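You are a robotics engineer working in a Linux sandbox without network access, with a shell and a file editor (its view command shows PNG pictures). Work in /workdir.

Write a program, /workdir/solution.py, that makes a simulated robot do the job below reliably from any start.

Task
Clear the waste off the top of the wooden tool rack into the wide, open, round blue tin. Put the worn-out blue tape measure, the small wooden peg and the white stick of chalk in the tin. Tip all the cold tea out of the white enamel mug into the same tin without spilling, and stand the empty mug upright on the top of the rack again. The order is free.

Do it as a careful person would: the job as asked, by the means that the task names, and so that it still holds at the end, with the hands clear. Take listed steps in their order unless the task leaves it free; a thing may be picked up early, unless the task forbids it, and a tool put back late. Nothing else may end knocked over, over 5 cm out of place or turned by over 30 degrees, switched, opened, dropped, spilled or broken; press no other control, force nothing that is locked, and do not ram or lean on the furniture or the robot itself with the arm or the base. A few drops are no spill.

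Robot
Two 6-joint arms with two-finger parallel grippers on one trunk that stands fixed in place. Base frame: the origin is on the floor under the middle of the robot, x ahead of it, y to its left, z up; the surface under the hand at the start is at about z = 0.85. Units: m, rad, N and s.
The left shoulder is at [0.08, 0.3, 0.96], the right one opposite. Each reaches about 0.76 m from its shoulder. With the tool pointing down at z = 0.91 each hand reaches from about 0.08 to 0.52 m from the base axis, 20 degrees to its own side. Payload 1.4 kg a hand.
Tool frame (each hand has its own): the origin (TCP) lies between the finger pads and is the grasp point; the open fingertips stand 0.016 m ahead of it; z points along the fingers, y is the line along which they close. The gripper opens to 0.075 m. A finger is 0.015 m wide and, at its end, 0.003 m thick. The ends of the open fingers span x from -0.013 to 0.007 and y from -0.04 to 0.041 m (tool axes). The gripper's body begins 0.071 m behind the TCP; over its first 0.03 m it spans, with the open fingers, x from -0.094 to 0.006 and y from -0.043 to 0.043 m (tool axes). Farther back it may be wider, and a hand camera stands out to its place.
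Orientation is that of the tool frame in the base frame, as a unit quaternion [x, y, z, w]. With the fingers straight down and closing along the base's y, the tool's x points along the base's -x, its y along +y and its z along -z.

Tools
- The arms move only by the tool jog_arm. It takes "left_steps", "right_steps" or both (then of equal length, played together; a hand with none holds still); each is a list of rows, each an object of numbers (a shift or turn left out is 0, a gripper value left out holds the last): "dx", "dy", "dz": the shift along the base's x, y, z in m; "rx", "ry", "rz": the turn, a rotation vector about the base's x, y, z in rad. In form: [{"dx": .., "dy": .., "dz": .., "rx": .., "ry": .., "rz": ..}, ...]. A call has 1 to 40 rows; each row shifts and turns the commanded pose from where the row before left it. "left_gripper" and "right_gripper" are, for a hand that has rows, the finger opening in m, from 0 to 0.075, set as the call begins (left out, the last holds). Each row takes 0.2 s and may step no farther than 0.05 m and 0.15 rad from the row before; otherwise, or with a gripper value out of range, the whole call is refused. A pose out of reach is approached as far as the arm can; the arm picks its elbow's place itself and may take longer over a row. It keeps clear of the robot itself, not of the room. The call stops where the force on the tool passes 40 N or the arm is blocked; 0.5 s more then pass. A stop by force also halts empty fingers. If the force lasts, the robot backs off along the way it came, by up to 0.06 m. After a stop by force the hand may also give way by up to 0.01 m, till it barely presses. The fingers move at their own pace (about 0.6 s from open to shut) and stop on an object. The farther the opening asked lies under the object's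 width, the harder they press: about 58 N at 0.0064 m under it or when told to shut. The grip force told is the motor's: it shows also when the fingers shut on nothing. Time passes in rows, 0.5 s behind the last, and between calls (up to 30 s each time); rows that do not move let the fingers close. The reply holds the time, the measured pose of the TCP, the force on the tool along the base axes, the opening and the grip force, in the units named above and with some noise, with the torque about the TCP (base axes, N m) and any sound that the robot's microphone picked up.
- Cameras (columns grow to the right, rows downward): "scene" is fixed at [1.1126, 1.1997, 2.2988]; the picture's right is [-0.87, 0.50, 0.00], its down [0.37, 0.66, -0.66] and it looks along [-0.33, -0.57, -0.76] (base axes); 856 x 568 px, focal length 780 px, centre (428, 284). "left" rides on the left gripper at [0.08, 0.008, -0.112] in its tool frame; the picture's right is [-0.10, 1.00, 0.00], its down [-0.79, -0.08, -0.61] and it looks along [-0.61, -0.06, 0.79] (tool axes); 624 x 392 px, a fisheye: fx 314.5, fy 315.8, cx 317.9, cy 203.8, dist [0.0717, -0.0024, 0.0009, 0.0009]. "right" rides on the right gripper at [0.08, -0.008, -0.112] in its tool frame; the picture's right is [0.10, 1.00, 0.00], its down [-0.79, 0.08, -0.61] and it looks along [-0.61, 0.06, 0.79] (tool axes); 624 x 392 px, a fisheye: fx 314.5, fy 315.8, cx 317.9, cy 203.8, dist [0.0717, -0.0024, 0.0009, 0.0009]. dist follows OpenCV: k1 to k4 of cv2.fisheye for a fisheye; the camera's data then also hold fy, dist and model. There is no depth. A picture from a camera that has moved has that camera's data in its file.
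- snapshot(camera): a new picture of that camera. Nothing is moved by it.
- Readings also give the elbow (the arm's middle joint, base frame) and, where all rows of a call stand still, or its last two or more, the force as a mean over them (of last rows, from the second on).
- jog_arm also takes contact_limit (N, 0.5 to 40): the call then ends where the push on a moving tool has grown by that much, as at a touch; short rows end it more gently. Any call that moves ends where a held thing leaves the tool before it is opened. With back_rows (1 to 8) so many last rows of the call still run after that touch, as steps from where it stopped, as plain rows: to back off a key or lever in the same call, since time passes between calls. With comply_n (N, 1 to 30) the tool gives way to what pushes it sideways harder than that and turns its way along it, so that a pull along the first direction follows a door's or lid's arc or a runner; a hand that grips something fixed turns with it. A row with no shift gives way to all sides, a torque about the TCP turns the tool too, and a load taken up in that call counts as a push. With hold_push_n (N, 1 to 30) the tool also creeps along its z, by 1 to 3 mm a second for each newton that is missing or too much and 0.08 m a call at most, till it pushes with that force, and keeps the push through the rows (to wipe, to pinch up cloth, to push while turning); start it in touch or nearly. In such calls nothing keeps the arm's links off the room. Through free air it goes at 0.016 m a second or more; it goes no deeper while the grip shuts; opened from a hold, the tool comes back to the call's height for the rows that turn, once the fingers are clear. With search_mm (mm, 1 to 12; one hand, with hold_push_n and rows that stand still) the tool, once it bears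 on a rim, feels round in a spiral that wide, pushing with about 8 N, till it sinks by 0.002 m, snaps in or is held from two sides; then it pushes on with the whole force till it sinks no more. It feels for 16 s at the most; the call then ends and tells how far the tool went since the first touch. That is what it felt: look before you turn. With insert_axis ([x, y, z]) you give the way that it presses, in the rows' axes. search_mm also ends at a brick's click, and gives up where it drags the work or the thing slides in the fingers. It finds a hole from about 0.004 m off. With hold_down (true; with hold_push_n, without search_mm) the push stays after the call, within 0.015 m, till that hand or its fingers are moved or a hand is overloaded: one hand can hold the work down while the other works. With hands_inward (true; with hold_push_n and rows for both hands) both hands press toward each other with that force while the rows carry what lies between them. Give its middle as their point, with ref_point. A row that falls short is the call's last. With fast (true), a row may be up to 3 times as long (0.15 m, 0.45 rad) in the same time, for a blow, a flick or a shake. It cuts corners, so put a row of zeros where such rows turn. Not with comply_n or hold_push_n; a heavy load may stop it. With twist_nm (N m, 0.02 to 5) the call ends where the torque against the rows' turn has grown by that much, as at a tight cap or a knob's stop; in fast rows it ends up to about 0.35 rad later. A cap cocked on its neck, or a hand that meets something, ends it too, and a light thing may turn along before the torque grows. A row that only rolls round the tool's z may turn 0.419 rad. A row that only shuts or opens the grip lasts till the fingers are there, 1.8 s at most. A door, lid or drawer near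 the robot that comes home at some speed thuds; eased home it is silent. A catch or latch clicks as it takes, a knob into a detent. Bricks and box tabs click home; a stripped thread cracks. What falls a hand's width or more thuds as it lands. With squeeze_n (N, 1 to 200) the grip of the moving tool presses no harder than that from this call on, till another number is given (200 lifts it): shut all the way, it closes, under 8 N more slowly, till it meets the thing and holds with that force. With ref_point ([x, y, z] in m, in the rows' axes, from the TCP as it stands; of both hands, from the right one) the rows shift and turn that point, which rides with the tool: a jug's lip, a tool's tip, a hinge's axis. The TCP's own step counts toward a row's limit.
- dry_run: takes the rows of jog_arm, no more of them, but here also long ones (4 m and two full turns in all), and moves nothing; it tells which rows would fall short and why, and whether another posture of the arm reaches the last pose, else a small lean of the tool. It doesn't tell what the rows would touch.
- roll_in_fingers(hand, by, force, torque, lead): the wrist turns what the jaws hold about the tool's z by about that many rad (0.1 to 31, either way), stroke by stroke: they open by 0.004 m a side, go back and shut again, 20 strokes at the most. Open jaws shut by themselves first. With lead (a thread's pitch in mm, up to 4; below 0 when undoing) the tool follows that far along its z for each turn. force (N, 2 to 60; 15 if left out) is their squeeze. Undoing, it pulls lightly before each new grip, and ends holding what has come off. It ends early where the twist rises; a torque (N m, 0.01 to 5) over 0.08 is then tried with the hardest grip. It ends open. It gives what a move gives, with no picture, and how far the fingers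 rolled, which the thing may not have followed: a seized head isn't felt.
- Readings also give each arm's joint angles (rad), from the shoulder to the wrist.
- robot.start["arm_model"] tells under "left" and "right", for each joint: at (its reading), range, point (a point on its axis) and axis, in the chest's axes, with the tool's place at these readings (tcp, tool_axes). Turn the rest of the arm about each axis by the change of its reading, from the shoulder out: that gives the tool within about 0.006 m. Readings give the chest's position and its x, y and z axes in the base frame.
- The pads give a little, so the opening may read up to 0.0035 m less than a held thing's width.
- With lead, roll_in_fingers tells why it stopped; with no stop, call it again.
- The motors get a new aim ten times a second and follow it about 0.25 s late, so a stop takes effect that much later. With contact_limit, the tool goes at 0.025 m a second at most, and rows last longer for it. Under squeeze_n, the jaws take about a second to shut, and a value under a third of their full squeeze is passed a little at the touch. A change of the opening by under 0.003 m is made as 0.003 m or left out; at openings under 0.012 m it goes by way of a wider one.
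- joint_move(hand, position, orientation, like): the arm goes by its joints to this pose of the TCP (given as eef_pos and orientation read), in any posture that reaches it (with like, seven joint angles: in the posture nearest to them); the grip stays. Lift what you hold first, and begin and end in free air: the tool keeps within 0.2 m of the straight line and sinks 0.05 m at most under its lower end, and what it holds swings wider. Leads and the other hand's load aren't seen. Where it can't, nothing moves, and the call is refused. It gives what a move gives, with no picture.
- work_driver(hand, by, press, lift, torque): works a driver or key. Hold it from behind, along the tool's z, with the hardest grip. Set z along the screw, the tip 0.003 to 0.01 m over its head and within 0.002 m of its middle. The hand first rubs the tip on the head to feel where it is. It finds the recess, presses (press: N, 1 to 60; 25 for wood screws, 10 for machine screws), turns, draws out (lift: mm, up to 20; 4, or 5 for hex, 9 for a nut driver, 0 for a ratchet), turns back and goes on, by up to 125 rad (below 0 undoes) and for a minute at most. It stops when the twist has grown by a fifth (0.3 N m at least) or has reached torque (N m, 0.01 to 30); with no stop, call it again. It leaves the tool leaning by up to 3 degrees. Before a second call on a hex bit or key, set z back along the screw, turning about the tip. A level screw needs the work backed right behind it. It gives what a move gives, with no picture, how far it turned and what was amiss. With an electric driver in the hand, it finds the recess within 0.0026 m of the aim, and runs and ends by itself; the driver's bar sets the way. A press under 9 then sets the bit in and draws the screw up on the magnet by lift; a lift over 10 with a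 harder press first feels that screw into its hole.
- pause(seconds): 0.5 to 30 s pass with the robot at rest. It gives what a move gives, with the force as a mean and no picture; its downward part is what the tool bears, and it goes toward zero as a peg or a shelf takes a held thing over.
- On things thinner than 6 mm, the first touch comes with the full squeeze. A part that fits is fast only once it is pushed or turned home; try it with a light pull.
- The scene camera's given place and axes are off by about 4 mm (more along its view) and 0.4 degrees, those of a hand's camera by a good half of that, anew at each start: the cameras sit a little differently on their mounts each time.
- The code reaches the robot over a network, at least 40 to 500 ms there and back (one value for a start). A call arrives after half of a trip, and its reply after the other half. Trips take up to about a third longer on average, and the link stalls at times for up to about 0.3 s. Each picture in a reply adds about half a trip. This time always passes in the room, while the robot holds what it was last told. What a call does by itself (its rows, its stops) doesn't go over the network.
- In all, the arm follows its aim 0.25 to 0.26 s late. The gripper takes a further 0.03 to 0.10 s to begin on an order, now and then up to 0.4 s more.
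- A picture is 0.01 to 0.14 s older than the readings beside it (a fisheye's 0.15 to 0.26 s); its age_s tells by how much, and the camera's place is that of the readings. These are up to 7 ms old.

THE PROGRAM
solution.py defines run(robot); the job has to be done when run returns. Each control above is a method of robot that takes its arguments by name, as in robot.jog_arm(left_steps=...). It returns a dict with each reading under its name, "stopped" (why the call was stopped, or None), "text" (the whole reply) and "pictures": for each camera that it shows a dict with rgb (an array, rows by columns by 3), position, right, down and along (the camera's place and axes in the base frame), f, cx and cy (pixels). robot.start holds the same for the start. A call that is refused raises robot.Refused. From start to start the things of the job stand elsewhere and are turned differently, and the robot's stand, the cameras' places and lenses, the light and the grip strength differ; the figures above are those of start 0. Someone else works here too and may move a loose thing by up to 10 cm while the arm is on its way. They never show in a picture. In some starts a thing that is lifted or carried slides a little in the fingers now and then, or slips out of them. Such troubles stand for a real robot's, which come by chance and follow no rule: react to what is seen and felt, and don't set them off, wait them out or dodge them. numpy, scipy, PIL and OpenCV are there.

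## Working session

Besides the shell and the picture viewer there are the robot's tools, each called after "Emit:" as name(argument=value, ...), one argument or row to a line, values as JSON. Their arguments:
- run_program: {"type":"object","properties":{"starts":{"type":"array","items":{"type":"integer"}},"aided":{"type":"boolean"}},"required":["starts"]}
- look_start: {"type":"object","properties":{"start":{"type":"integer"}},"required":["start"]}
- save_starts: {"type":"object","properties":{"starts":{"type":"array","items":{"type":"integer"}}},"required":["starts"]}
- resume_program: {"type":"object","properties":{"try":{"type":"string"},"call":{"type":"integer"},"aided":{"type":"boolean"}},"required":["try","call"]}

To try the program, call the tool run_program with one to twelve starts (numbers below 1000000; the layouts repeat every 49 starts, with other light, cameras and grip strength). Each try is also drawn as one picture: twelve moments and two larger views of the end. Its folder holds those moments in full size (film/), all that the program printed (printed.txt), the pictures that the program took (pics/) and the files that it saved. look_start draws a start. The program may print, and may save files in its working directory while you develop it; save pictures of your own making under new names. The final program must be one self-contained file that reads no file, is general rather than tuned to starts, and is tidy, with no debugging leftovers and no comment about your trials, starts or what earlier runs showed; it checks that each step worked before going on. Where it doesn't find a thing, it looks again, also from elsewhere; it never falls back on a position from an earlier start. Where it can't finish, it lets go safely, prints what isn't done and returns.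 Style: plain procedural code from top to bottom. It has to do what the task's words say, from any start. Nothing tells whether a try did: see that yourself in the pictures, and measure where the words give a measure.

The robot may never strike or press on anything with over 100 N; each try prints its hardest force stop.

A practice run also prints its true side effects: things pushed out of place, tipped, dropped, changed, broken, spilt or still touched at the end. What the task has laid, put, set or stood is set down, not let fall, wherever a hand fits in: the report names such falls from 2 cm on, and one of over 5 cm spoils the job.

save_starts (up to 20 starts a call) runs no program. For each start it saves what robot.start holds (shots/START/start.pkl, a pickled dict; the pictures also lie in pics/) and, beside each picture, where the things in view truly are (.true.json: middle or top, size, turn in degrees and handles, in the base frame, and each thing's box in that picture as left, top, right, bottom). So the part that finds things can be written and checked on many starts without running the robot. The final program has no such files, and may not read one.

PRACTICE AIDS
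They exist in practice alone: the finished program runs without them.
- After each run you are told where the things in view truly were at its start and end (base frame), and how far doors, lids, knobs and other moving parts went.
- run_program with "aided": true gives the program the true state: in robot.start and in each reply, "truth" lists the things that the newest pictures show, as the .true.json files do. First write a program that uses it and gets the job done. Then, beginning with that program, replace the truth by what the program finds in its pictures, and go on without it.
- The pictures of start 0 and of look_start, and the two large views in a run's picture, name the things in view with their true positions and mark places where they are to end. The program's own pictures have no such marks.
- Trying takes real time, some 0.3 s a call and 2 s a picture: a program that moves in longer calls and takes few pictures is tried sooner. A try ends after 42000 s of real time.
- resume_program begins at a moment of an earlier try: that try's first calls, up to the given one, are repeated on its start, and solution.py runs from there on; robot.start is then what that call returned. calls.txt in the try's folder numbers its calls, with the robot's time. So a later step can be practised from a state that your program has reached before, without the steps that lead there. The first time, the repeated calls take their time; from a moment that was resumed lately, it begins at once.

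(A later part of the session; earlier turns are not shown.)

```bash
cd /workdir; ls; ls runs | tail -5; ls runs/010_start1; wc -l src/*.py; cat runs/010_start1/log.txt | head -150
```

```text
__pycache__
build.sh
dev
pics
runs
shots
solution.py
src
start0
009_start37
009_start48
009_start5
009_start7
010_start1
calls.txt
film
film.png
kept.pkl
log.txt
pics
printed.txt
show_011.jpg
show_015.jpg
show_019.jpg
show_022.jpg
show_023.jpg
show_029.jpg
show_038.jpg
solution.py
   64 src/a_head.py
  116 src/b_arm.py
  194 src/c_camera.py
  164 src/d_things.py
   68 src/e_room.py
  186 src/f_plans.py
   94 src/g_moves.py
  130 src/h_looks.py
  182 src/i_job.py
   25 src/z_dev.py
 1223 total
9 picture 0 left
13 picture 1 left
17 picture 2 left
20 picture 3 left
24 picture 4 left
30 picture 5 right
33 picture 6 right
38 picture 7 right
41 picture 8 right
44 picture 9 right
48 picture 10 None
48 calibrated left 0.7859715292241913 [-0.  -0.6 -0.8 -2.2  0.2 -2. ] [-18.8   9.3  -2.4]
48 calibrated right 0.7123964671387517 [-0.1 -0.3 -0.3  3.   0.8  2.2] [ 2.8  1.3 -3.7]
48 update tin 11 ('tin', array([573.7,  -4.7, 850. ]), 'yaw 0 score 0.83/0.10 sight 4.59') 
48 update mug 11 ('mug', array([656.3, 233.3, 850. ]), 'yaw 120 score 0.67/0.02 sight 3.36') 
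48 update chalk 11 ('chalk', array([468. , 181.3, 850. ]), 'yaw 146 score 0.87/0.22 sight 4.86') 
48 update peg 11 ('peg', array([454.4, 419.1, 850. ]), 'yaw 84 score 0.56/0.21 sight 1.52') 
48 update tape 11 ('tape', array([ 576.4, -205. ,  850. ]), 'yaw -62 score 0.61/0.31 sight 4.39') 
48 plan left chalk True cost 1.1 [-0.304, 0.454, -0.035, 0.006, 0.279, 0.621, 0.438, -0.008, 0.474, 0.007, 0.224]
48 travel left cost 1.0
78 reach left None miss [-2.2  1.   3.5] sag [0. 0. 0. 0. 0. 0.] w 0.0450
78 picture 11 left
78 update chalk 1 ('chalk', array([469.5, 175.7, 850. ]), 'yaw 146 score 0.87/0.10 sight 1.00') 
81 reach left None miss [-0.8  2.  -2.6] sag [-4.7 13.   1.7 -4.8  4.4 -3.2] w 0.0450
82 land left miss [1.8 0.3 5.2] depth 0.0020 [-1.5, 0.9, 2.1]
83 land left miss [2.1 0.6 3.9] depth 0.0080 [0.0, 0.6, 6.0]
84 land left miss [2.1 0.5 3.5] depth 0.0140 [1.8, 0.0, 9.4]
88 grasp left chalk w 0.0111 17.3 None
91 reach left None miss [-0.9  1.8 -7.7] sag [0. 0. 0. 0. 0. 0.] w 0.0111
91 approach left cost 0.8 [0.139, 0.61, 0.394, 0.035, 0.478, 0.0, 0.2]
91 travel left cost 0.8
96 reach left None miss [-4.   2.6  2.1] sag [0. 0. 0. 0. 0. 0.] w 0.0111
96 picture 12 None
96 picture 13 left
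96 picture 14 right
96 update tin 3 ('tin', array([571.8,  -6.1, 850. ]), 'yaw 0 score 0.45/0.00 sight 1.00') 
96 update mug 3 ('mug', array([655. , 235.7, 850. ]), 'yaw 120 score 0.31/0.01 sight 0.31') 
96 update tape 3 ('tape', array([ 575.1, -203.8,  850. ]), 'yaw 124 score 0.24/0.20 sight 1.64') 
100 reach left None miss [-1.6  1.1  4.8] sag [0. 0. 0. 0. 0. 0.] w 0.0111
102 land left miss [-0.1  0.   9.4] depth 0.0040 [1.2, 0.7, 2.9]
103 land left miss [1.6 0.5 8.7] depth 0.0100 [0.6, -0.7, 2.8]
107 reach left None miss [  0.3   0.3 -10.1] sag [0. 0. 0. 0. 0. 0.] w 0.0300
107 ===== chalk True 107.3
107 plan left peg True cost 1.2 [1.21, 0.484, 0.047, 0.025, -0.067, 0.587, -0.359, -0.415, -0.239, 0.017, 0.171]
107 travel left cost 1.3
116 reach left None miss [ 0.8 -2.1 -2.9] sag [0. 0. 0. 0. 0. 0.] w 0.0550
116 picture 15 left
116 update peg 1 ('peg', array([460.4, 422.9, 850. ]), 'yaw 83 score 0.57/0.20 sight 1.00') 
119 reach left None miss [ 0.  -0.9 -0.9] sag [ 3.8 14.5 -2.4 -0.5  4.8 -2.4] w 0.0550
120 land left miss [ 1.6 -1.6  5.1] depth 0.0020 [-1.5, -1.0, 1.2]
121 land left miss [ 2.3 -1.4  4.5] depth 0.0080 [3.7, -0.5, 5.1]
126 grasp left peg w 0.0190 16.3 None
128 reach left None miss [ 1.5  1.1 -3.1] sag [0. 0. 0. 0. 0. 0.] w 0.0190
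128 approach left cost 0.8 [-0.086, 0.606, -0.443, -0.412, -0.327, 0.018, 0.123]
128 travel left cost 1.3
135 reach left None miss [-0.4  3.9  3.2] sag [0. 0. 0. 0. 0. 0.] w 0.0190
135 picture 16 None
135 picture 17 left
135 picture 18 right
135 update tin 3 ('tin', array([573.3,  -7.4, 850. ]), 'yaw 0 score 0.39/0.00 sight 1.03') 
135 update mug 3 ('mug', array([655. , 235.3, 850. ]), 'yaw 120 score 0.31/0.06 sight 0.31') 
135 update tape 3 ('tape', array([ 574.8, -204.2,  850. ]), 'yaw 130 score 0.36/0.18 sight 1.77') 
139 reach left None miss [-0.4  1.1  5.7] sag [0. 0. 0. 0. 0. 0.] w 0.0190
141 land left miss [1.3 0.4 8.4] depth 0.0040 [-7.2, 5.1, -0.2]
143 land left miss [ 2.2 -0.1  7.9] depth 0.0100 [-6.0, 4.1, 3.1]
147 reach left None miss [  0.6  -1.  -10.5] sag [0. 0. 0. 0. 0. 0.] w 0.0371
147 ===== peg True 147.1
147 plan left mug True cost 0.6 [-0.559, 0.943, -0.555, 0.009, 0.012, -0.088, 0.134, 0.764, 2.065, -0.005, -0.0, 0.011, 0.003, 0.166, 0.119, 0.126]
147 travel left cost 0.8
154 reach left None miss [-1.3 -1.6  2.4] sag [0. 0. 0. 0. 0. 0.] w 0.0450
154 picture 19 left
154 update mug 1 ('mug', array([663.1, 222.9, 850. ]), 'yaw 112 score 0.61/0.00 sight 0.56') 
154 travel left cost 0.6
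159 reach left None miss [ 0.1  1.8 -6. ] sag [0. 0. 0. 0. 0. 0.] w 0.0750
159 picture 20 left
159 travel left cost 0.7
166 reach left None miss [-0.1 -2.7 -1.2] sag [0. 0. 0. 0. 0. 0.] w 0.0750
166 picture 21 left
166 update mug 2 ('mug', array([661.1, 230. , 850. ]), 'yaw 120 score 0.62/0.00 sight 1.41') 
166 plan left mug True cost 0.5 [-0.527, 0.938, -1.0, 0.008, 0.001, -0.106, 0.336, 0.714, 2.074, -0.015, 0.002, 0.012, 0.003, 0.188, 0.117, 0.128]
166 travel left cost 0.6
173 reach left None miss [0.1 2.  7.8] sag [0. 0. 0. 0. 0. 0.] w 0.0454
173 picture 22 left
173 update mug 1 ('mug', array([669.5, 224.5, 850. ]), 'yaw -88 score 0.44/0.13 sight 0.50') 
176 reach left None miss [ 0.1  0.6 -1.2] sag [-0.1 17.1 11.9 11.2 -5.6 -1.9] w 0.0454
179 grasp left mug w 0.0094 53.6 None
185 reach left None miss [-0.7  0.  -6.1] sag [ -2.7 -30.6 -12.8 -42.9  -5.8   1.7] w 0.0094
185 picture 23 left
185 in hand score 0.90 rim shift [-12.4  -5.   -7. ] turn [ -2.  -10.2   2. ] up [-5.9  7.8 56.2]
185 approach left cost 0.6 [0.009, 0.228, 0.932, 2.051, -0.033, 0.011, 0.032, -0.013, 0.174, 0.12, 0.126]
185 travel left cost 0.9
195 reach left None miss [-0.3  0.2  5.2] sag [ -3.1  -8.9 -17.  -29.3  -2.7  -1.3] w 0.0094
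195 picture 24 None
195 picture 25 left
195 picture 26 right
195 update tin 3 ('tin', array([576.6,  -5.1, 850. ]), 'yaw 0 score 0.32/0.00 sight 0.84') 
195 update tape 3 ('tape', array([ 575.5, -203.6,  850. ]), 'yaw 122 score 0.25/0.14 sight 1.68') 
200 reach left None miss [-1.5 -0.8  1.4] sag [ -3.1  -8.9 -17.  -29.3  -2.7  -1.3] w 0.0094
203 reach left None miss [  0.5  -3.2 -11.5] sag [ -3.1  -8.9 -17.  -29.3  -2.7  -1.3] w 0.0094
206 reach left None miss [ 2.4  0.  -2. ] sag [  5.2 -27.   -7.  -45.7 -10.4 -15.7] w 0.0094
206 picture 27 None
210 reach left None miss [-0.6  1.1  8.9] sag [  4.5 -18.   -0.8 -39.8   5.4 -16.6] w 0.0092
213 reach left None miss [-0.3  1.5  3.2] sag [  2.   -1.    2.9 -47.4  13.8 -17.5] w 0.0092
216 reach left None miss [0.3 3.3 1.6] sag [  2.   -1.    2.9 -47.4  13.8 -17.5] w 0.0092
216 picture 28 None
228 reach left None miss [ 3.   0.5 -4.7] sag [ -1.6 -16.9 -14.9 -16.2   8.1   0.3] w 0.0091
228 picture 29 left
228 in hand score 1.06 rim shift [ 0.5  0.8 -0.2] turn [ 0.4 -0.3 -0.4] up [13.  14.9 53.4]
228 approach left cost 0.0 [-0.234, 0.091, 0.518, 0.011]
228 travel left cost 1.0
237 reach left None miss [ 0.2 -1.3  0.2] sag [  2.2  12.6 -24.8 -11.8   9.    2.8] w 0.0091
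237 picture 30 None
237 picture 31 left
237 picture 32 right
237 update tin 3 ('tin', array([580.9, -14. , 850. ]), 'yaw 0 score 0.44/0.00 sight 1.08') 
237 update tape 3 ('tape', array([ 575.1, -204.1,  850. ]), 'yaw 122 score 0.41/0.19 sight 0.95') 
237 approach left cost 0.0 [-0.246, 0.09, 0.518, 0.01]
237 travel left cost 0.1
243 reach left None miss [ 0.6  0.  -0.9] sag [  2.2  12.6 -24.8 -11.8   9.    2.8] w 0.0091
243 picture 33 None
243 picture 34 left
243 picture 35 right
243 update tin 3 ('tin', array([580.8, -15.1, 850. ]), 'yaw 0 score 0.42/0.00 sight 1.08') 
243 update tape 3 ('tape', array([ 575. , -204.1,  850. ]), 'yaw 121 score 0.41/0.20 sight 0.96') 
246 reach left None miss [1.2 0.5 5.8] sag [  2.2  12.6 -24.8 -11.8   9.    2.8] w 0.0091
248 land left miss [ 0.8 -1.1  5.2] depth 0.0040 [9.1, -1.4, 4.2]
248 land left miss [ 3.7 -1.2  4.8] depth 0.0100 [3.7, -0.3, 6.4]
252 reach left None miss [ -1.5  -2.1 -16.1] sag [0. 0. 0. 0. 0. 0.] w 0.0451
252 travel left cost 0.6
256 reach left None miss [ 2.  -0.1 -5.2] sag [0. 0. 0. 0. 0. 0.] w 0.0750
256 picture 36 left
256 travel left cost 0.7
262 reach left None miss [-0.3 -4.2 -3.9] sag [0. 0. 0. 0. 0. 0.] w 0.0750
262 picture 37 left
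262 update mug 2 ('mug', array([663.3, 233.8, 850. ]), 'yaw 124 score 0.47/0.00 sight 1.36') 
262 tea 0.0 0.0
262 ===== mug True 262.4
262 plan right tape True cost 1.7 [-0.9, 0.399, 0.341, 0.025, 0.263, 0.481, -0.089, -0.253, -0.54, 0.002, 0.277]
262 travel left cost 0.9
269 reach left None miss [ 4.4  3.2 -0.4] sag [0. 0. 0. 0. 0. 0.] w 0.0750
269 travel right cost 1.3
274 reach right None miss [-0.8 -1.5  4.9] sag [0. 0. 0. 0. 0. 0.] w 0.0720
274 picture 38 right
274 update tape 1 ('tape', array([ 583.3, -207.4,  850. ]), 'yaw -51 score 0.68/0.53 sight 1.00') 
277 reach right None miss [-2.   0.9  1.2] sag [0. 0. 0. 0. 0. 0.] w 0.0720
281 grasp right tape w 0.0326 25.7 None
285 reach right None miss [-2.5 -0.7 -0.8] sag [  1.4 -30.6  -7.7  -4.1  -2.5   5.5] w 0.0326
285 approach right cost 0.7 [0.03, 0.434, -0.049, -0.56, -0.175, 0.002, 0.302]
285 travel right cost 0.9
293 reach right None miss [-4.3 -2.3 -4.3] sag [  2.9 -28.8 -17.6 -26.    3.7  -4. ] w 0.0325
```

View /workdir/runs/010_start1/film.png

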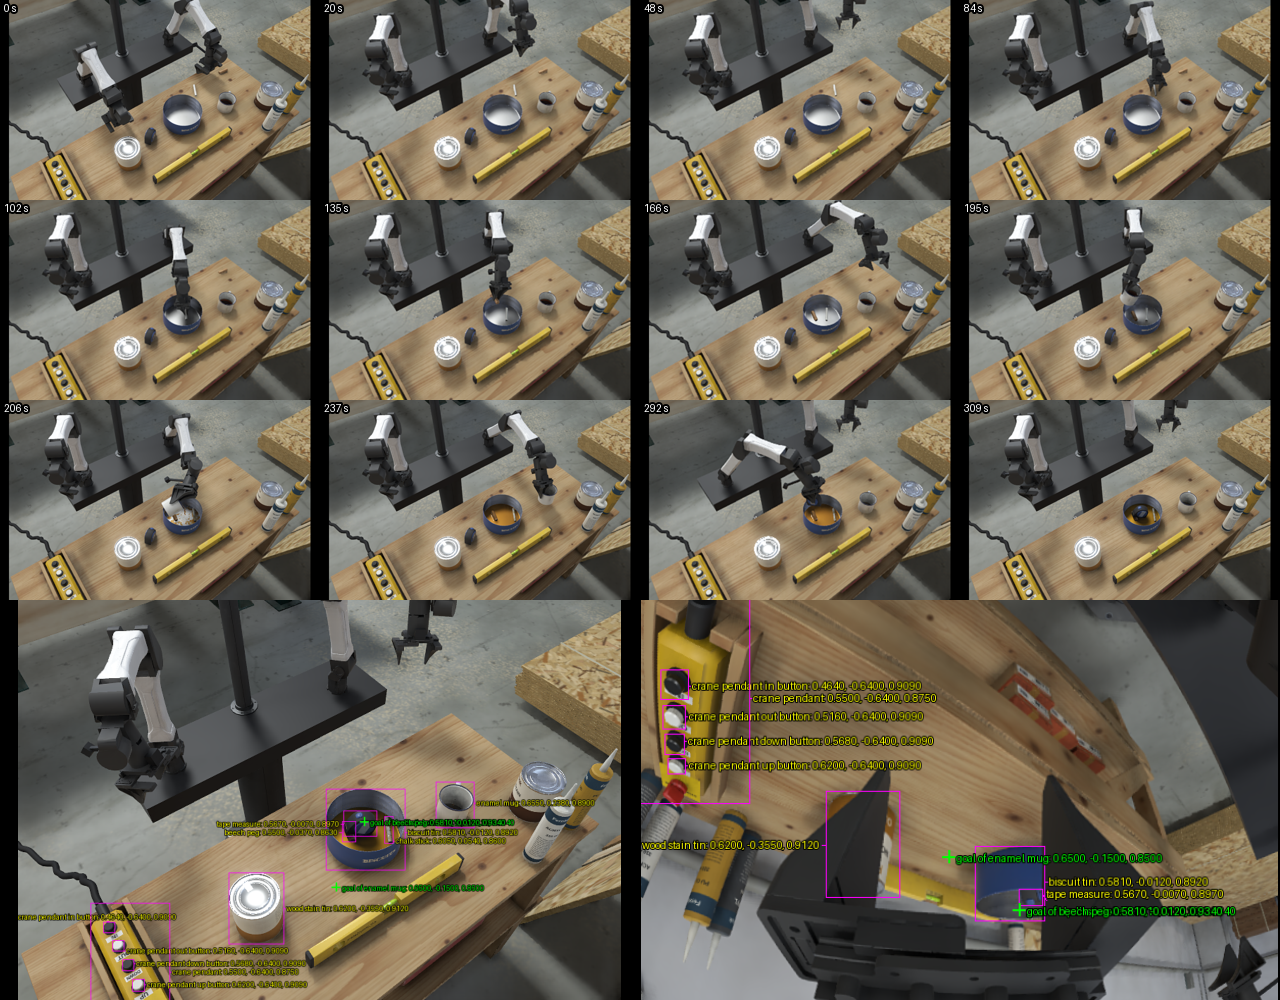

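```bash
cd /workdir; cat src/a_head.py src/b_arm.py src/c_camera.py
```

```text
"""Clear the rack: chalk, peg and tape measure go into the tin, and the tea is tipped in after them.

The scene camera's view of the rack top is the frame of reference. Each arm is calibrated against it
by the wood grain that its hand camera sees. Every move is planned against a model of the hand and of
what stands on the rack, and every step is checked before the next one begins.
"""
import cv2
import numpy as np
from scipy import ndimage
from scipy.optimize import least_squares
from scipy.spatial.transform import Rotation

rad = np.radians
UP = np.array([0.0, 0.0, 1.0])
TOP = 0.85  # height of the rack top
HANDS = ("left", "right")
SIDE = {"left": 1.0, "right": -1.0}
rng = np.random.default_rng(0)

# All that the program knows at the moment; filled in by run().
now = {}


def unit(v):
    return v / (np.linalg.norm(v, axis=-1, keepdims=True) + 1e-12)


def wrap(angle):
    return (angle + np.pi) % (2 * np.pi) - np.pi


def turn(axis, angle):
    """Rotation matrices about the x (0), y (1) or z (2) axis."""
    angle = np.asarray(angle, float)
    i, j = (axis + 1) % 3, (axis + 2) % 3
    R = np.zeros(angle.shape + (3, 3))
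    R[..., axis, axis] = 1
    R[..., i, i] = R[..., j, j] = np.cos(angle)
    R[..., j, i] = np.sin(angle)
    R[..., i, j] = -np.sin(angle)
    return R


def flip(R):
    return np.swapaxes(R, -1, -2)


def apply(R, v):
    return np.einsum("...ij,...j->...i", R, v)


def placed(points, p, R):
    """Points of a body in the outer frame, for one pose of the body or for many."""
    return points @ flip(R) + np.asarray(p)[..., None, :]


def combinations(*values):
    return [v.ravel() for v in np.meshgrid(*values, indexing="ij")]


def ramp(x, zero, one):
    return np.clip((x - zero) / (one - zero), 0, 1)


# ---------------------------------------------------------------- the arms

BASE = {hand: np.array([0.06, 0.3 * SIDE[hand], 0.96]) for hand in HANDS}
SHOULDER, UPPER_ARM, FOREARM, WRIST = 0.02, 0.264, np.array([0.245, 0.0, 0.06]), 0.074
WRIST_TO_TCP = np.array([0.044, 0.0, 0.1663])
LEVEL_TOOL = np.array([[0.0, 0, 1], [0, 1, 0], [-1, 0, 0]])
LOW = np.array([-2.5, -1.536, -1.536, -1.536, -1.536, -2.06])
WAY_LOW = np.array([-2.5, -0.5, -1.25, -1.536, -1.536, -2.06])  # keeps off the trunk and short of full stretch
HIGH = np.array([2.5, 2.06, 1.483, 1.536, 1.536, 2.06])


def tool_axes(heading, tilt, roll=0.0):
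    """The tool leaning from straight down towards a heading, then rolled about its own z."""
    return turn(2, heading) @ turn(1, np.pi / 2 - tilt) @ turn(0, roll) @ LEVEL_TOOL


def chain(hand, q):
    """Nominal TCP and tool axes at joint angles q, and the places of elbow, wrist and yaw motor."""
    R1 = turn(2, q[..., 0])
    R2 = R1 @ turn(1, q[..., 1])
    R3 = R2 @ turn(1, q[..., 2])
    R4 = R3 @ turn(1, q[..., 3])
    R = R4 @ turn(2, q[..., 4]) @ turn(0, q[..., 5]) @ LEVEL_TOOL
    elbow = BASE[hand] + SHOULDER * R1[..., 0] + UPPER_ARM * R2[..., 2]
    wrist = elbow + R3 @ FOREARM
    centre = wrist + WRIST * R4[..., 0]
    return centre + R @ WRIST_TO_TCP, R, elbow, wrist, centre + 0.055 * R4[..., 2]


def forward(hand, q, error=None):
    """True TCP and tool axes at joint readings q; error holds six joint offsets and a shift."""
    error = now["error"][hand] if error is None else error
    p, R = chain(hand, q + error[..., :6])[:2]
    return p + error[..., 6:], R


def inverse(hand, p, R, error=None):
    """Joint readings for a true pose, and how much room they leave (1 is ample, under 0 is too little)."""
    error = now["error"][hand] if error is None else error
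    c = p - error[6:] - R @ WRIST_TO_TCP - BASE[hand]
    q1 = np.arctan2(c[..., 1], c[..., 0])
    M = turn(2, -q1) @ R @ LEVEL_TOOL.T
    pitch = np.arctan2(-M[..., 2, 0], M[..., 0, 0])
    q5 = np.arcsin(np.clip(M[..., 1, 0], -1, 1))
    q6 = np.arctan2(-M[..., 1, 2], M[..., 1, 1])
    x = np.hypot(c[..., 0], c[..., 1]) - SHOULDER - WRIST * np.cos(pitch)
    z = c[..., 2] + WRIST * np.sin(pitch)
    span, fore = np.hypot(x, z), np.linalg.norm(FOREARM)
    q2 = np.arctan2(x, z) - np.arccos(np.clip((UPPER_ARM**2 + span**2 - fore**2) / (2 * UPPER_ARM * span), -1, 1))
    bend = np.arccos(np.clip((span**2 - UPPER_ARM**2 - fore**2) / (2 * UPPER_ARM * fore), -1, 1))
    q3 = bend - np.arctan2(FOREARM[0], FOREARM[2])
    q = np.stack([q1, q2, q3, pitch - q2 - q3, q5, q6], -1) - error[:6]
    to_limit = np.minimum(q - LOW, HIGH - q).min(-1)
    return q, np.minimum((to_limit - 0.03) / 0.12, (UPPER_ARM + fore - span - 0.003) / 0.015)


def other(hand):
    return HANDS[hand == "left"]


def joints(hand):
    j, s = now["reading"][hand + "_joint angles"], SIDE[hand]
    return np.array([-s * j[0], j[1], j[3] - np.pi / 2, j[4], s * (j[5] - np.pi / 2), -s * j[6]])


def hand_pose(hand):
    return forward(hand, joints(hand))


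def width(hand):
    return now["reading"][hand + "_width"]


def jog(hand, rows, **options):
    """One call of jog_arm. Returns why it was stopped, or None."""
    reading = now["reading"] = now["robot"].jog_arm(**{hand + "_steps": rows}, **options)
    why = reading["stopped"] or ("out of reach" if "out of reach" in reading["text"] else None)
    if why:
        now["command"][hand] = joints(hand)
    return why


def drive(hand, path, step=0.035, swing=0.11, rest=0, **options):
    """Command a path of joint angles, eased in and out, in rows of at most step m and swing rad."""
    knots = np.vstack([now["command"][hand], path])
    fine = np.vstack([np.linspace(a, b, 12, endpoint=False) for a, b in zip(knots, knots[1:])] + [knots[-1]])
    p, R = chain(hand, fine)[:2]
    turns = Rotation.from_matrix(R[1:] @ flip(R[:-1])).magnitude()
    effort = np.maximum(np.linalg.norm(np.diff(p, axis=0), axis=1) / step, turns / swing)
    effort = np.r_[0, np.cumsum(np.maximum(effort, np.abs(np.diff(fine, axis=0)).max(1) / 0.2) + 1e-9)]
    count = int(np.ceil(effort[-1])) + (2 if effort[-1] > 1.5 else 0)
    pace = np.minimum(1, (np.minimum(np.arange(count), np.arange(count)[::-1]) + 1) / 3)
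    marks = np.r_[0, np.cumsum(pace)] / pace.sum() * effort[-1]
    q = np.stack([np.interp(marks, effort, column) for column in fine.T], -1)
    p, R = chain(hand, q)[:2]
    steps = np.c_[np.diff(p, axis=0), Rotation.from_matrix(R[1:] @ flip(R[:-1])).as_rotvec()]
    rows = [dict(zip(("dx", "dy", "dz", "rx", "ry", "rz"), map(float, s))) for s in steps] + [{}] * rest
    for first in range(0, len(rows), 40):
        why = jog(hand, rows[first:first + 40], **options)
        if why:
            return why
        now["command"][hand] = q[min(first + 40, count)]
    return None


def set_fingers(hand, opening, **options):
    return jog(hand, [{}] * 3, **{hand + "_gripper": float(opening)}, **options)


def posture(hand, bearing, reach, height, tilt, roll=0.0, heading=None):
    """Joint angles for a pose given in degrees and as for the left arm; the right arm mirrors it."""
    bearing, heading = rad([bearing, bearing if heading is None else heading]) * SIDE[hand]
    p = BASE[hand] * [1, 1, 0] + [reach * np.cos(bearing), reach * np.sin(bearing), height]
    return inverse(hand, p, tool_axes(heading, rad(tilt), rad(roll) * SIDE[hand]))[0]




# ---------------------------------------------------------------- the cameras

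CELL = 0.002
GRID = np.stack(np.meshgrid(np.arange(0.26, 1.04, CELL), np.arange(-0.76, 0.7, CELL), TOP, indexing="ij"), -1)[:, :, 0]
RACK_DEPTH = 0.56
DOUBT = np.r_[rad([0.6, 0.5, 0.6, 2.6, 2.0, 1.8]), 0.012, 0.01, 0.004]  # likely size of an arm's errors
SLACK = np.r_[rad([0.15, 0.15, 0.2, 0.3, 0.3, 0.3]), 0.001, 0.001, 0.001]  # and how they vary from pose to pose
FINGER = np.array([[0.0075, 0, 0.014], [-0.006, 0, 0.014], [0.0075, 0.003, 0.014], [-0.006, 0.003, 0.014],
                   [0.0075, 0.007, -0.012], [0.0075, 0.024, -0.057], [0.0075, 0.024, -0.072], [0.0075, 0, -0.072],
                   [-0.045, 0, -0.057], [-0.045, 0.024, -0.057]])
PALM = np.stack(combinations([-0.09, 0.012], [-0.05, 0.05], [-0.115, -0.072]), -1)


def picture_axes(picture):
    u, _, v = np.linalg.svd(np.array([picture["right"], picture["down"], picture["along"]], float))
    return (u @ v).T


def camera_mount(hand):
    """Place and axes of a hand's camera in its tool frame."""
    picture = now["robot"].start["pictures"][hand]
    p, R = chain(hand, joints(hand))[:2]
    return R.T @ (picture["position"] - p), R.T @ picture_axes(picture)


def camera_pose(view, error=None):
    if view["hand"] is None:
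        return view["position"], picture_axes(view)
    p, R = forward(view["hand"], view["q"], view.get("error") if error is None else error)
    offset, axes = now["mount"][view["hand"]]
    return p + R @ offset, R @ axes


def pixels(view, points):
    """Pixels of points that are given in the camera's own frame."""
    off_axis = np.hypot(points[..., 0], points[..., 1]) + 1e-9
    if "dist" in view:
        angle = np.arctan2(off_axis, points[..., 2])
        scale = angle * np.polyval(np.r_[view["dist"][::-1], 1], angle**2) / off_axis
    else:
        scale = 1 / np.maximum(points[..., 2], 1e-3)
    return points[..., :2] * scale[..., None] * [view["f"], view.get("fy", view["f"])] + [view["cx"], view["cy"]]


def project(view, points):
    p, R = camera_pose(view)
    return pixels(view, (points - p) @ R)


def sample(image, uv):
    values = ndimage.map_coordinates(image, [uv[..., 1].ravel(), uv[..., 0].ravel()], order=1, output=np.float32)
    return values.reshape(uv.shape[:-1])


def on_grid(image, points):
    return sample(image, (points[..., 1::-1] - GRID[0, 0, 1::-1]) / CELL)


def blur(image, sigma):
    return cv2.GaussianBlur(image.astype(np.float32), (0, 0), sigma)


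def shrink(mask, cells):
    return cv2.erode(mask.astype(np.uint8), np.ones((2 * cells + 1,) * 2)) > 0


def fingers(opening):
    """The corners of both fingers in the tool frame."""
    return [(FINGER + [0, opening / 2, 0]) * [1, side, 1] for side in (1, -1)]


def make_view(picture, hand, opening):
    """A picture with the arm's posture, the pixels that the gripper leaves clear, and its colours."""
    view = dict(picture, hand=hand)
    hidden = np.zeros(picture["rgb"].shape[:2], np.uint8)
    if hand:
        offset, axes = now["mount"][hand]
        R = picture_axes(picture) @ axes.T
        view["q"] = inverse(hand, picture["position"] - R @ offset, R, np.zeros(9))[0]
        for part in fingers(opening) + [PALM]:
            cv2.fillConvexPoly(hidden, cv2.convexHull(np.int32(pixels(view, (part - offset) @ axes))), 1)
    view["clear"] = shrink(hidden == 0, 6).astype(np.float32)
    r, g, b = np.log(blur(picture["rgb"], 0.7) + 4).transpose(2, 0, 1)
    middle = project(view, GRID[90:270:2, 140:590:2])
    tones = np.stack([sample(tone, middle).ravel() for tone in (r - g, g - b, g)], -1)
    tones = tones[(tones[:, 0] > 0.03) & (tones[:, 1] > 0.08) & (tones[:, 1] < 0.7) & (tones[:, 2] > 3.6)]
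    pine = np.median(tones, 0) if len(tones) > 200 else np.array([0.25, 0.38, 4.7])
    red, yellow, light = r - g - pine[0], g - b - pine[1], g - pine[2]
    warmth = (red + yellow) / (pine[0] + pine[1]) + 1  # 0 for grey, 1 for the pine top, below 0 for blue
    wood = (warmth > 0.62) & (yellow < 0.17 + 0.5 * np.maximum(red, 0)) & (red > -0.12) & (red < 0.4) & (light > -1.1)
    cool = ramp(warmth, 0.8, 0.2)
    view.update(light=light, wood=wood.astype(np.float32), cool=cool, blue=ramp(warmth, -0.5, -1.0),
                white=cool * ramp(light, -0.8, -0.4) * ramp(warmth, -0.7, -0.4),
                dark=cool * ramp(light, -0.1, -0.5) * ramp(warmth, -1.2, -0.6),
                orange=np.clip(red / 0.08, -1.0, 2.2) * blur(wood, 1.0) * ramp(yellow - red, -0.2, -0.12),
                plain=(shrink(wood & (red < 0.16) & (yellow < 0.17), 2) * view["clear"]).astype(np.float32))
    return view


def top_view(view):
    """The brightness of the rack top as one view sees it, on the grid, and where it shows bare wood."""
    uv = project(view, GRID)
    steep = unit(GRID - camera_pose(view)[0])[..., 2] < -0.35
    return sample(view["light"], uv), shrink((sample(view["wood"], uv) > 0.9) & steep & on_rack(GRID, 0.01), 2)


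def on_rack(points, margin):
    """Whether points lie over the part of the rack top that the arms can work on."""
    return (np.abs(points[..., 0] - now["rack"]) < RACK_DEPTH / 2 - margin) & (np.abs(points[..., 1]) < 0.62)


def find_rack(views):
    """The x of the rack top's middle line: most wood lies just inside its long edges, least just outside."""
    strip = GRID[:, np.abs(GRID[0, :, 1]) < 0.45]
    wood = sum(sample(view["wood"] - 0.5 * view["clear"], project(view, strip)) for view in views).mean(1)
    inside = RACK_DEPTH / 2 - np.abs(strip[:, :1, 0] - strip[:, 0, 0])
    return strip[np.argmax((np.sign(inside) * (np.abs(inside) < 0.03) + 0.3 * (inside > 0)) @ wood), 0, 0]


def grain(light, bare, fine, coarse):
    """The wood's pattern between two scales, at even contrast."""
    band = bare * np.subtract(*[blur(light * bare, s) / (blur(bare, s) + 1e-4) for s in (fine, coarse)])
    return np.tanh(band / (2.5 * np.sqrt((band**2).sum() / (bare.sum() + 1)) + 1e-6))


def grain_patch(view, scales, count):
    """Sight lines of a view to bare wood, the pattern seen along them, and the pattern to match it to."""
    light, bare = top_view(view)
    wanted, known = now["reference"]
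    if scales[0] < 2:
        bare = known = bare & known
    cells = np.flatnonzero(shrink(bare, 1))
    cells = rng.choice(cells, min(len(cells) * count // 30000, count), replace=False)
    p, R = camera_pose(view)
    return (GRID.reshape(-1, 3)[cells] - p) @ R, grain(light, bare, *scales).ravel()[cells], grain(wanted, known, *scales)


def grain_found(view, error):
    """The reference pattern where a view's sight lines meet the top, if the arm had this error."""
    lines, _, wanted = view["patch"]
    p, R = camera_pose(view, error)
    lines = lines @ flip(R)
    return on_grid(wanted, p[..., None, :] + lines * (TOP - p[..., None, 2:]) / np.minimum(lines[..., 2:], -1e-3))


def grain_match(views, error):
    seen = np.concatenate([view["patch"][1] for view in views])
    found = np.concatenate([grain_found(view, error) for view in views], -1)
    return found @ seen / np.sqrt((seen @ seen) * ((found**2).sum(-1) + 0.1 * (seen @ seen)) + 1e-9)


def fit_errors(views, error, rounds=8):
    """Gauss-Newton for the arm's errors and, held near them, those at each single view."""
    count = len(views)
    x = np.array([error] + [view.get("error", error) for view in views]) / DOUBT
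    ties = np.c_[np.ones(count), -np.eye(count)]
    prior = np.kron(ties.T @ ties, np.diag((DOUBT / SLACK) ** 2)) + np.diag(np.arange(x.size) < 9)
    for _ in range(rounds):
        matrix, pull = prior.copy(), prior @ x.ravel()
        for k, view in enumerate(views, 1):
            found = grain_found(view, (x[k] + 0.02 * np.vstack([np.zeros(9), np.eye(9), -np.eye(9)])) * DOUBT)
            misfit, slope = found[0] - view["patch"][1], (found[1:10] - found[10:]) / 0.04
            weighted = slope * 0.15 / (1 + (misfit / 0.35) ** 2)
            matrix[9 * k:9 * k + 9, 9 * k:9 * k + 9] += weighted @ slope.T
            pull[9 * k:9 * k + 9] += weighted @ misfit
        x -= 1.4 * np.linalg.solve(matrix, pull).reshape(x.shape)
    return x * DOUBT


def refit(hand, views, fresh):
    """Fit the arm to its views again, with ever finer grain for the fresh ones."""
    for scales in ((2.5, 10), (1.5, 7), (1.0, 5)):
        for view in fresh:
            view["patch"] = grain_patch(view, scales, 5000)
        errors = fit_errors(views, now["error"][hand])
        now["error"][hand] = errors[0]
        for view, error in zip(views, errors[1:]):
            view["error"] = error


def calibrate(hand, views):
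    """Find the arm's errors from scratch. Returns how well the grain then matches, from 0 to 1."""
    for view in views:
        view.pop("error", None)
        view["patch"] = grain_patch(view, (3, 12), 700)
    trials = rng.normal(size=(4000, 9)) * DOUBT
    for spread in (0.3, 0.15, 0.0):
        best = trials[np.argsort(-grain_match(views, trials))[:20]]
        trials = np.vstack([best, np.repeat(best, 60, 0) + rng.normal(size=(1200, 9)) * DOUBT * spread])
    now["error"][hand] = best[0]
    refit(hand, views, views)
    return np.mean([grain_match([view], view["error"]) for view in views])
```

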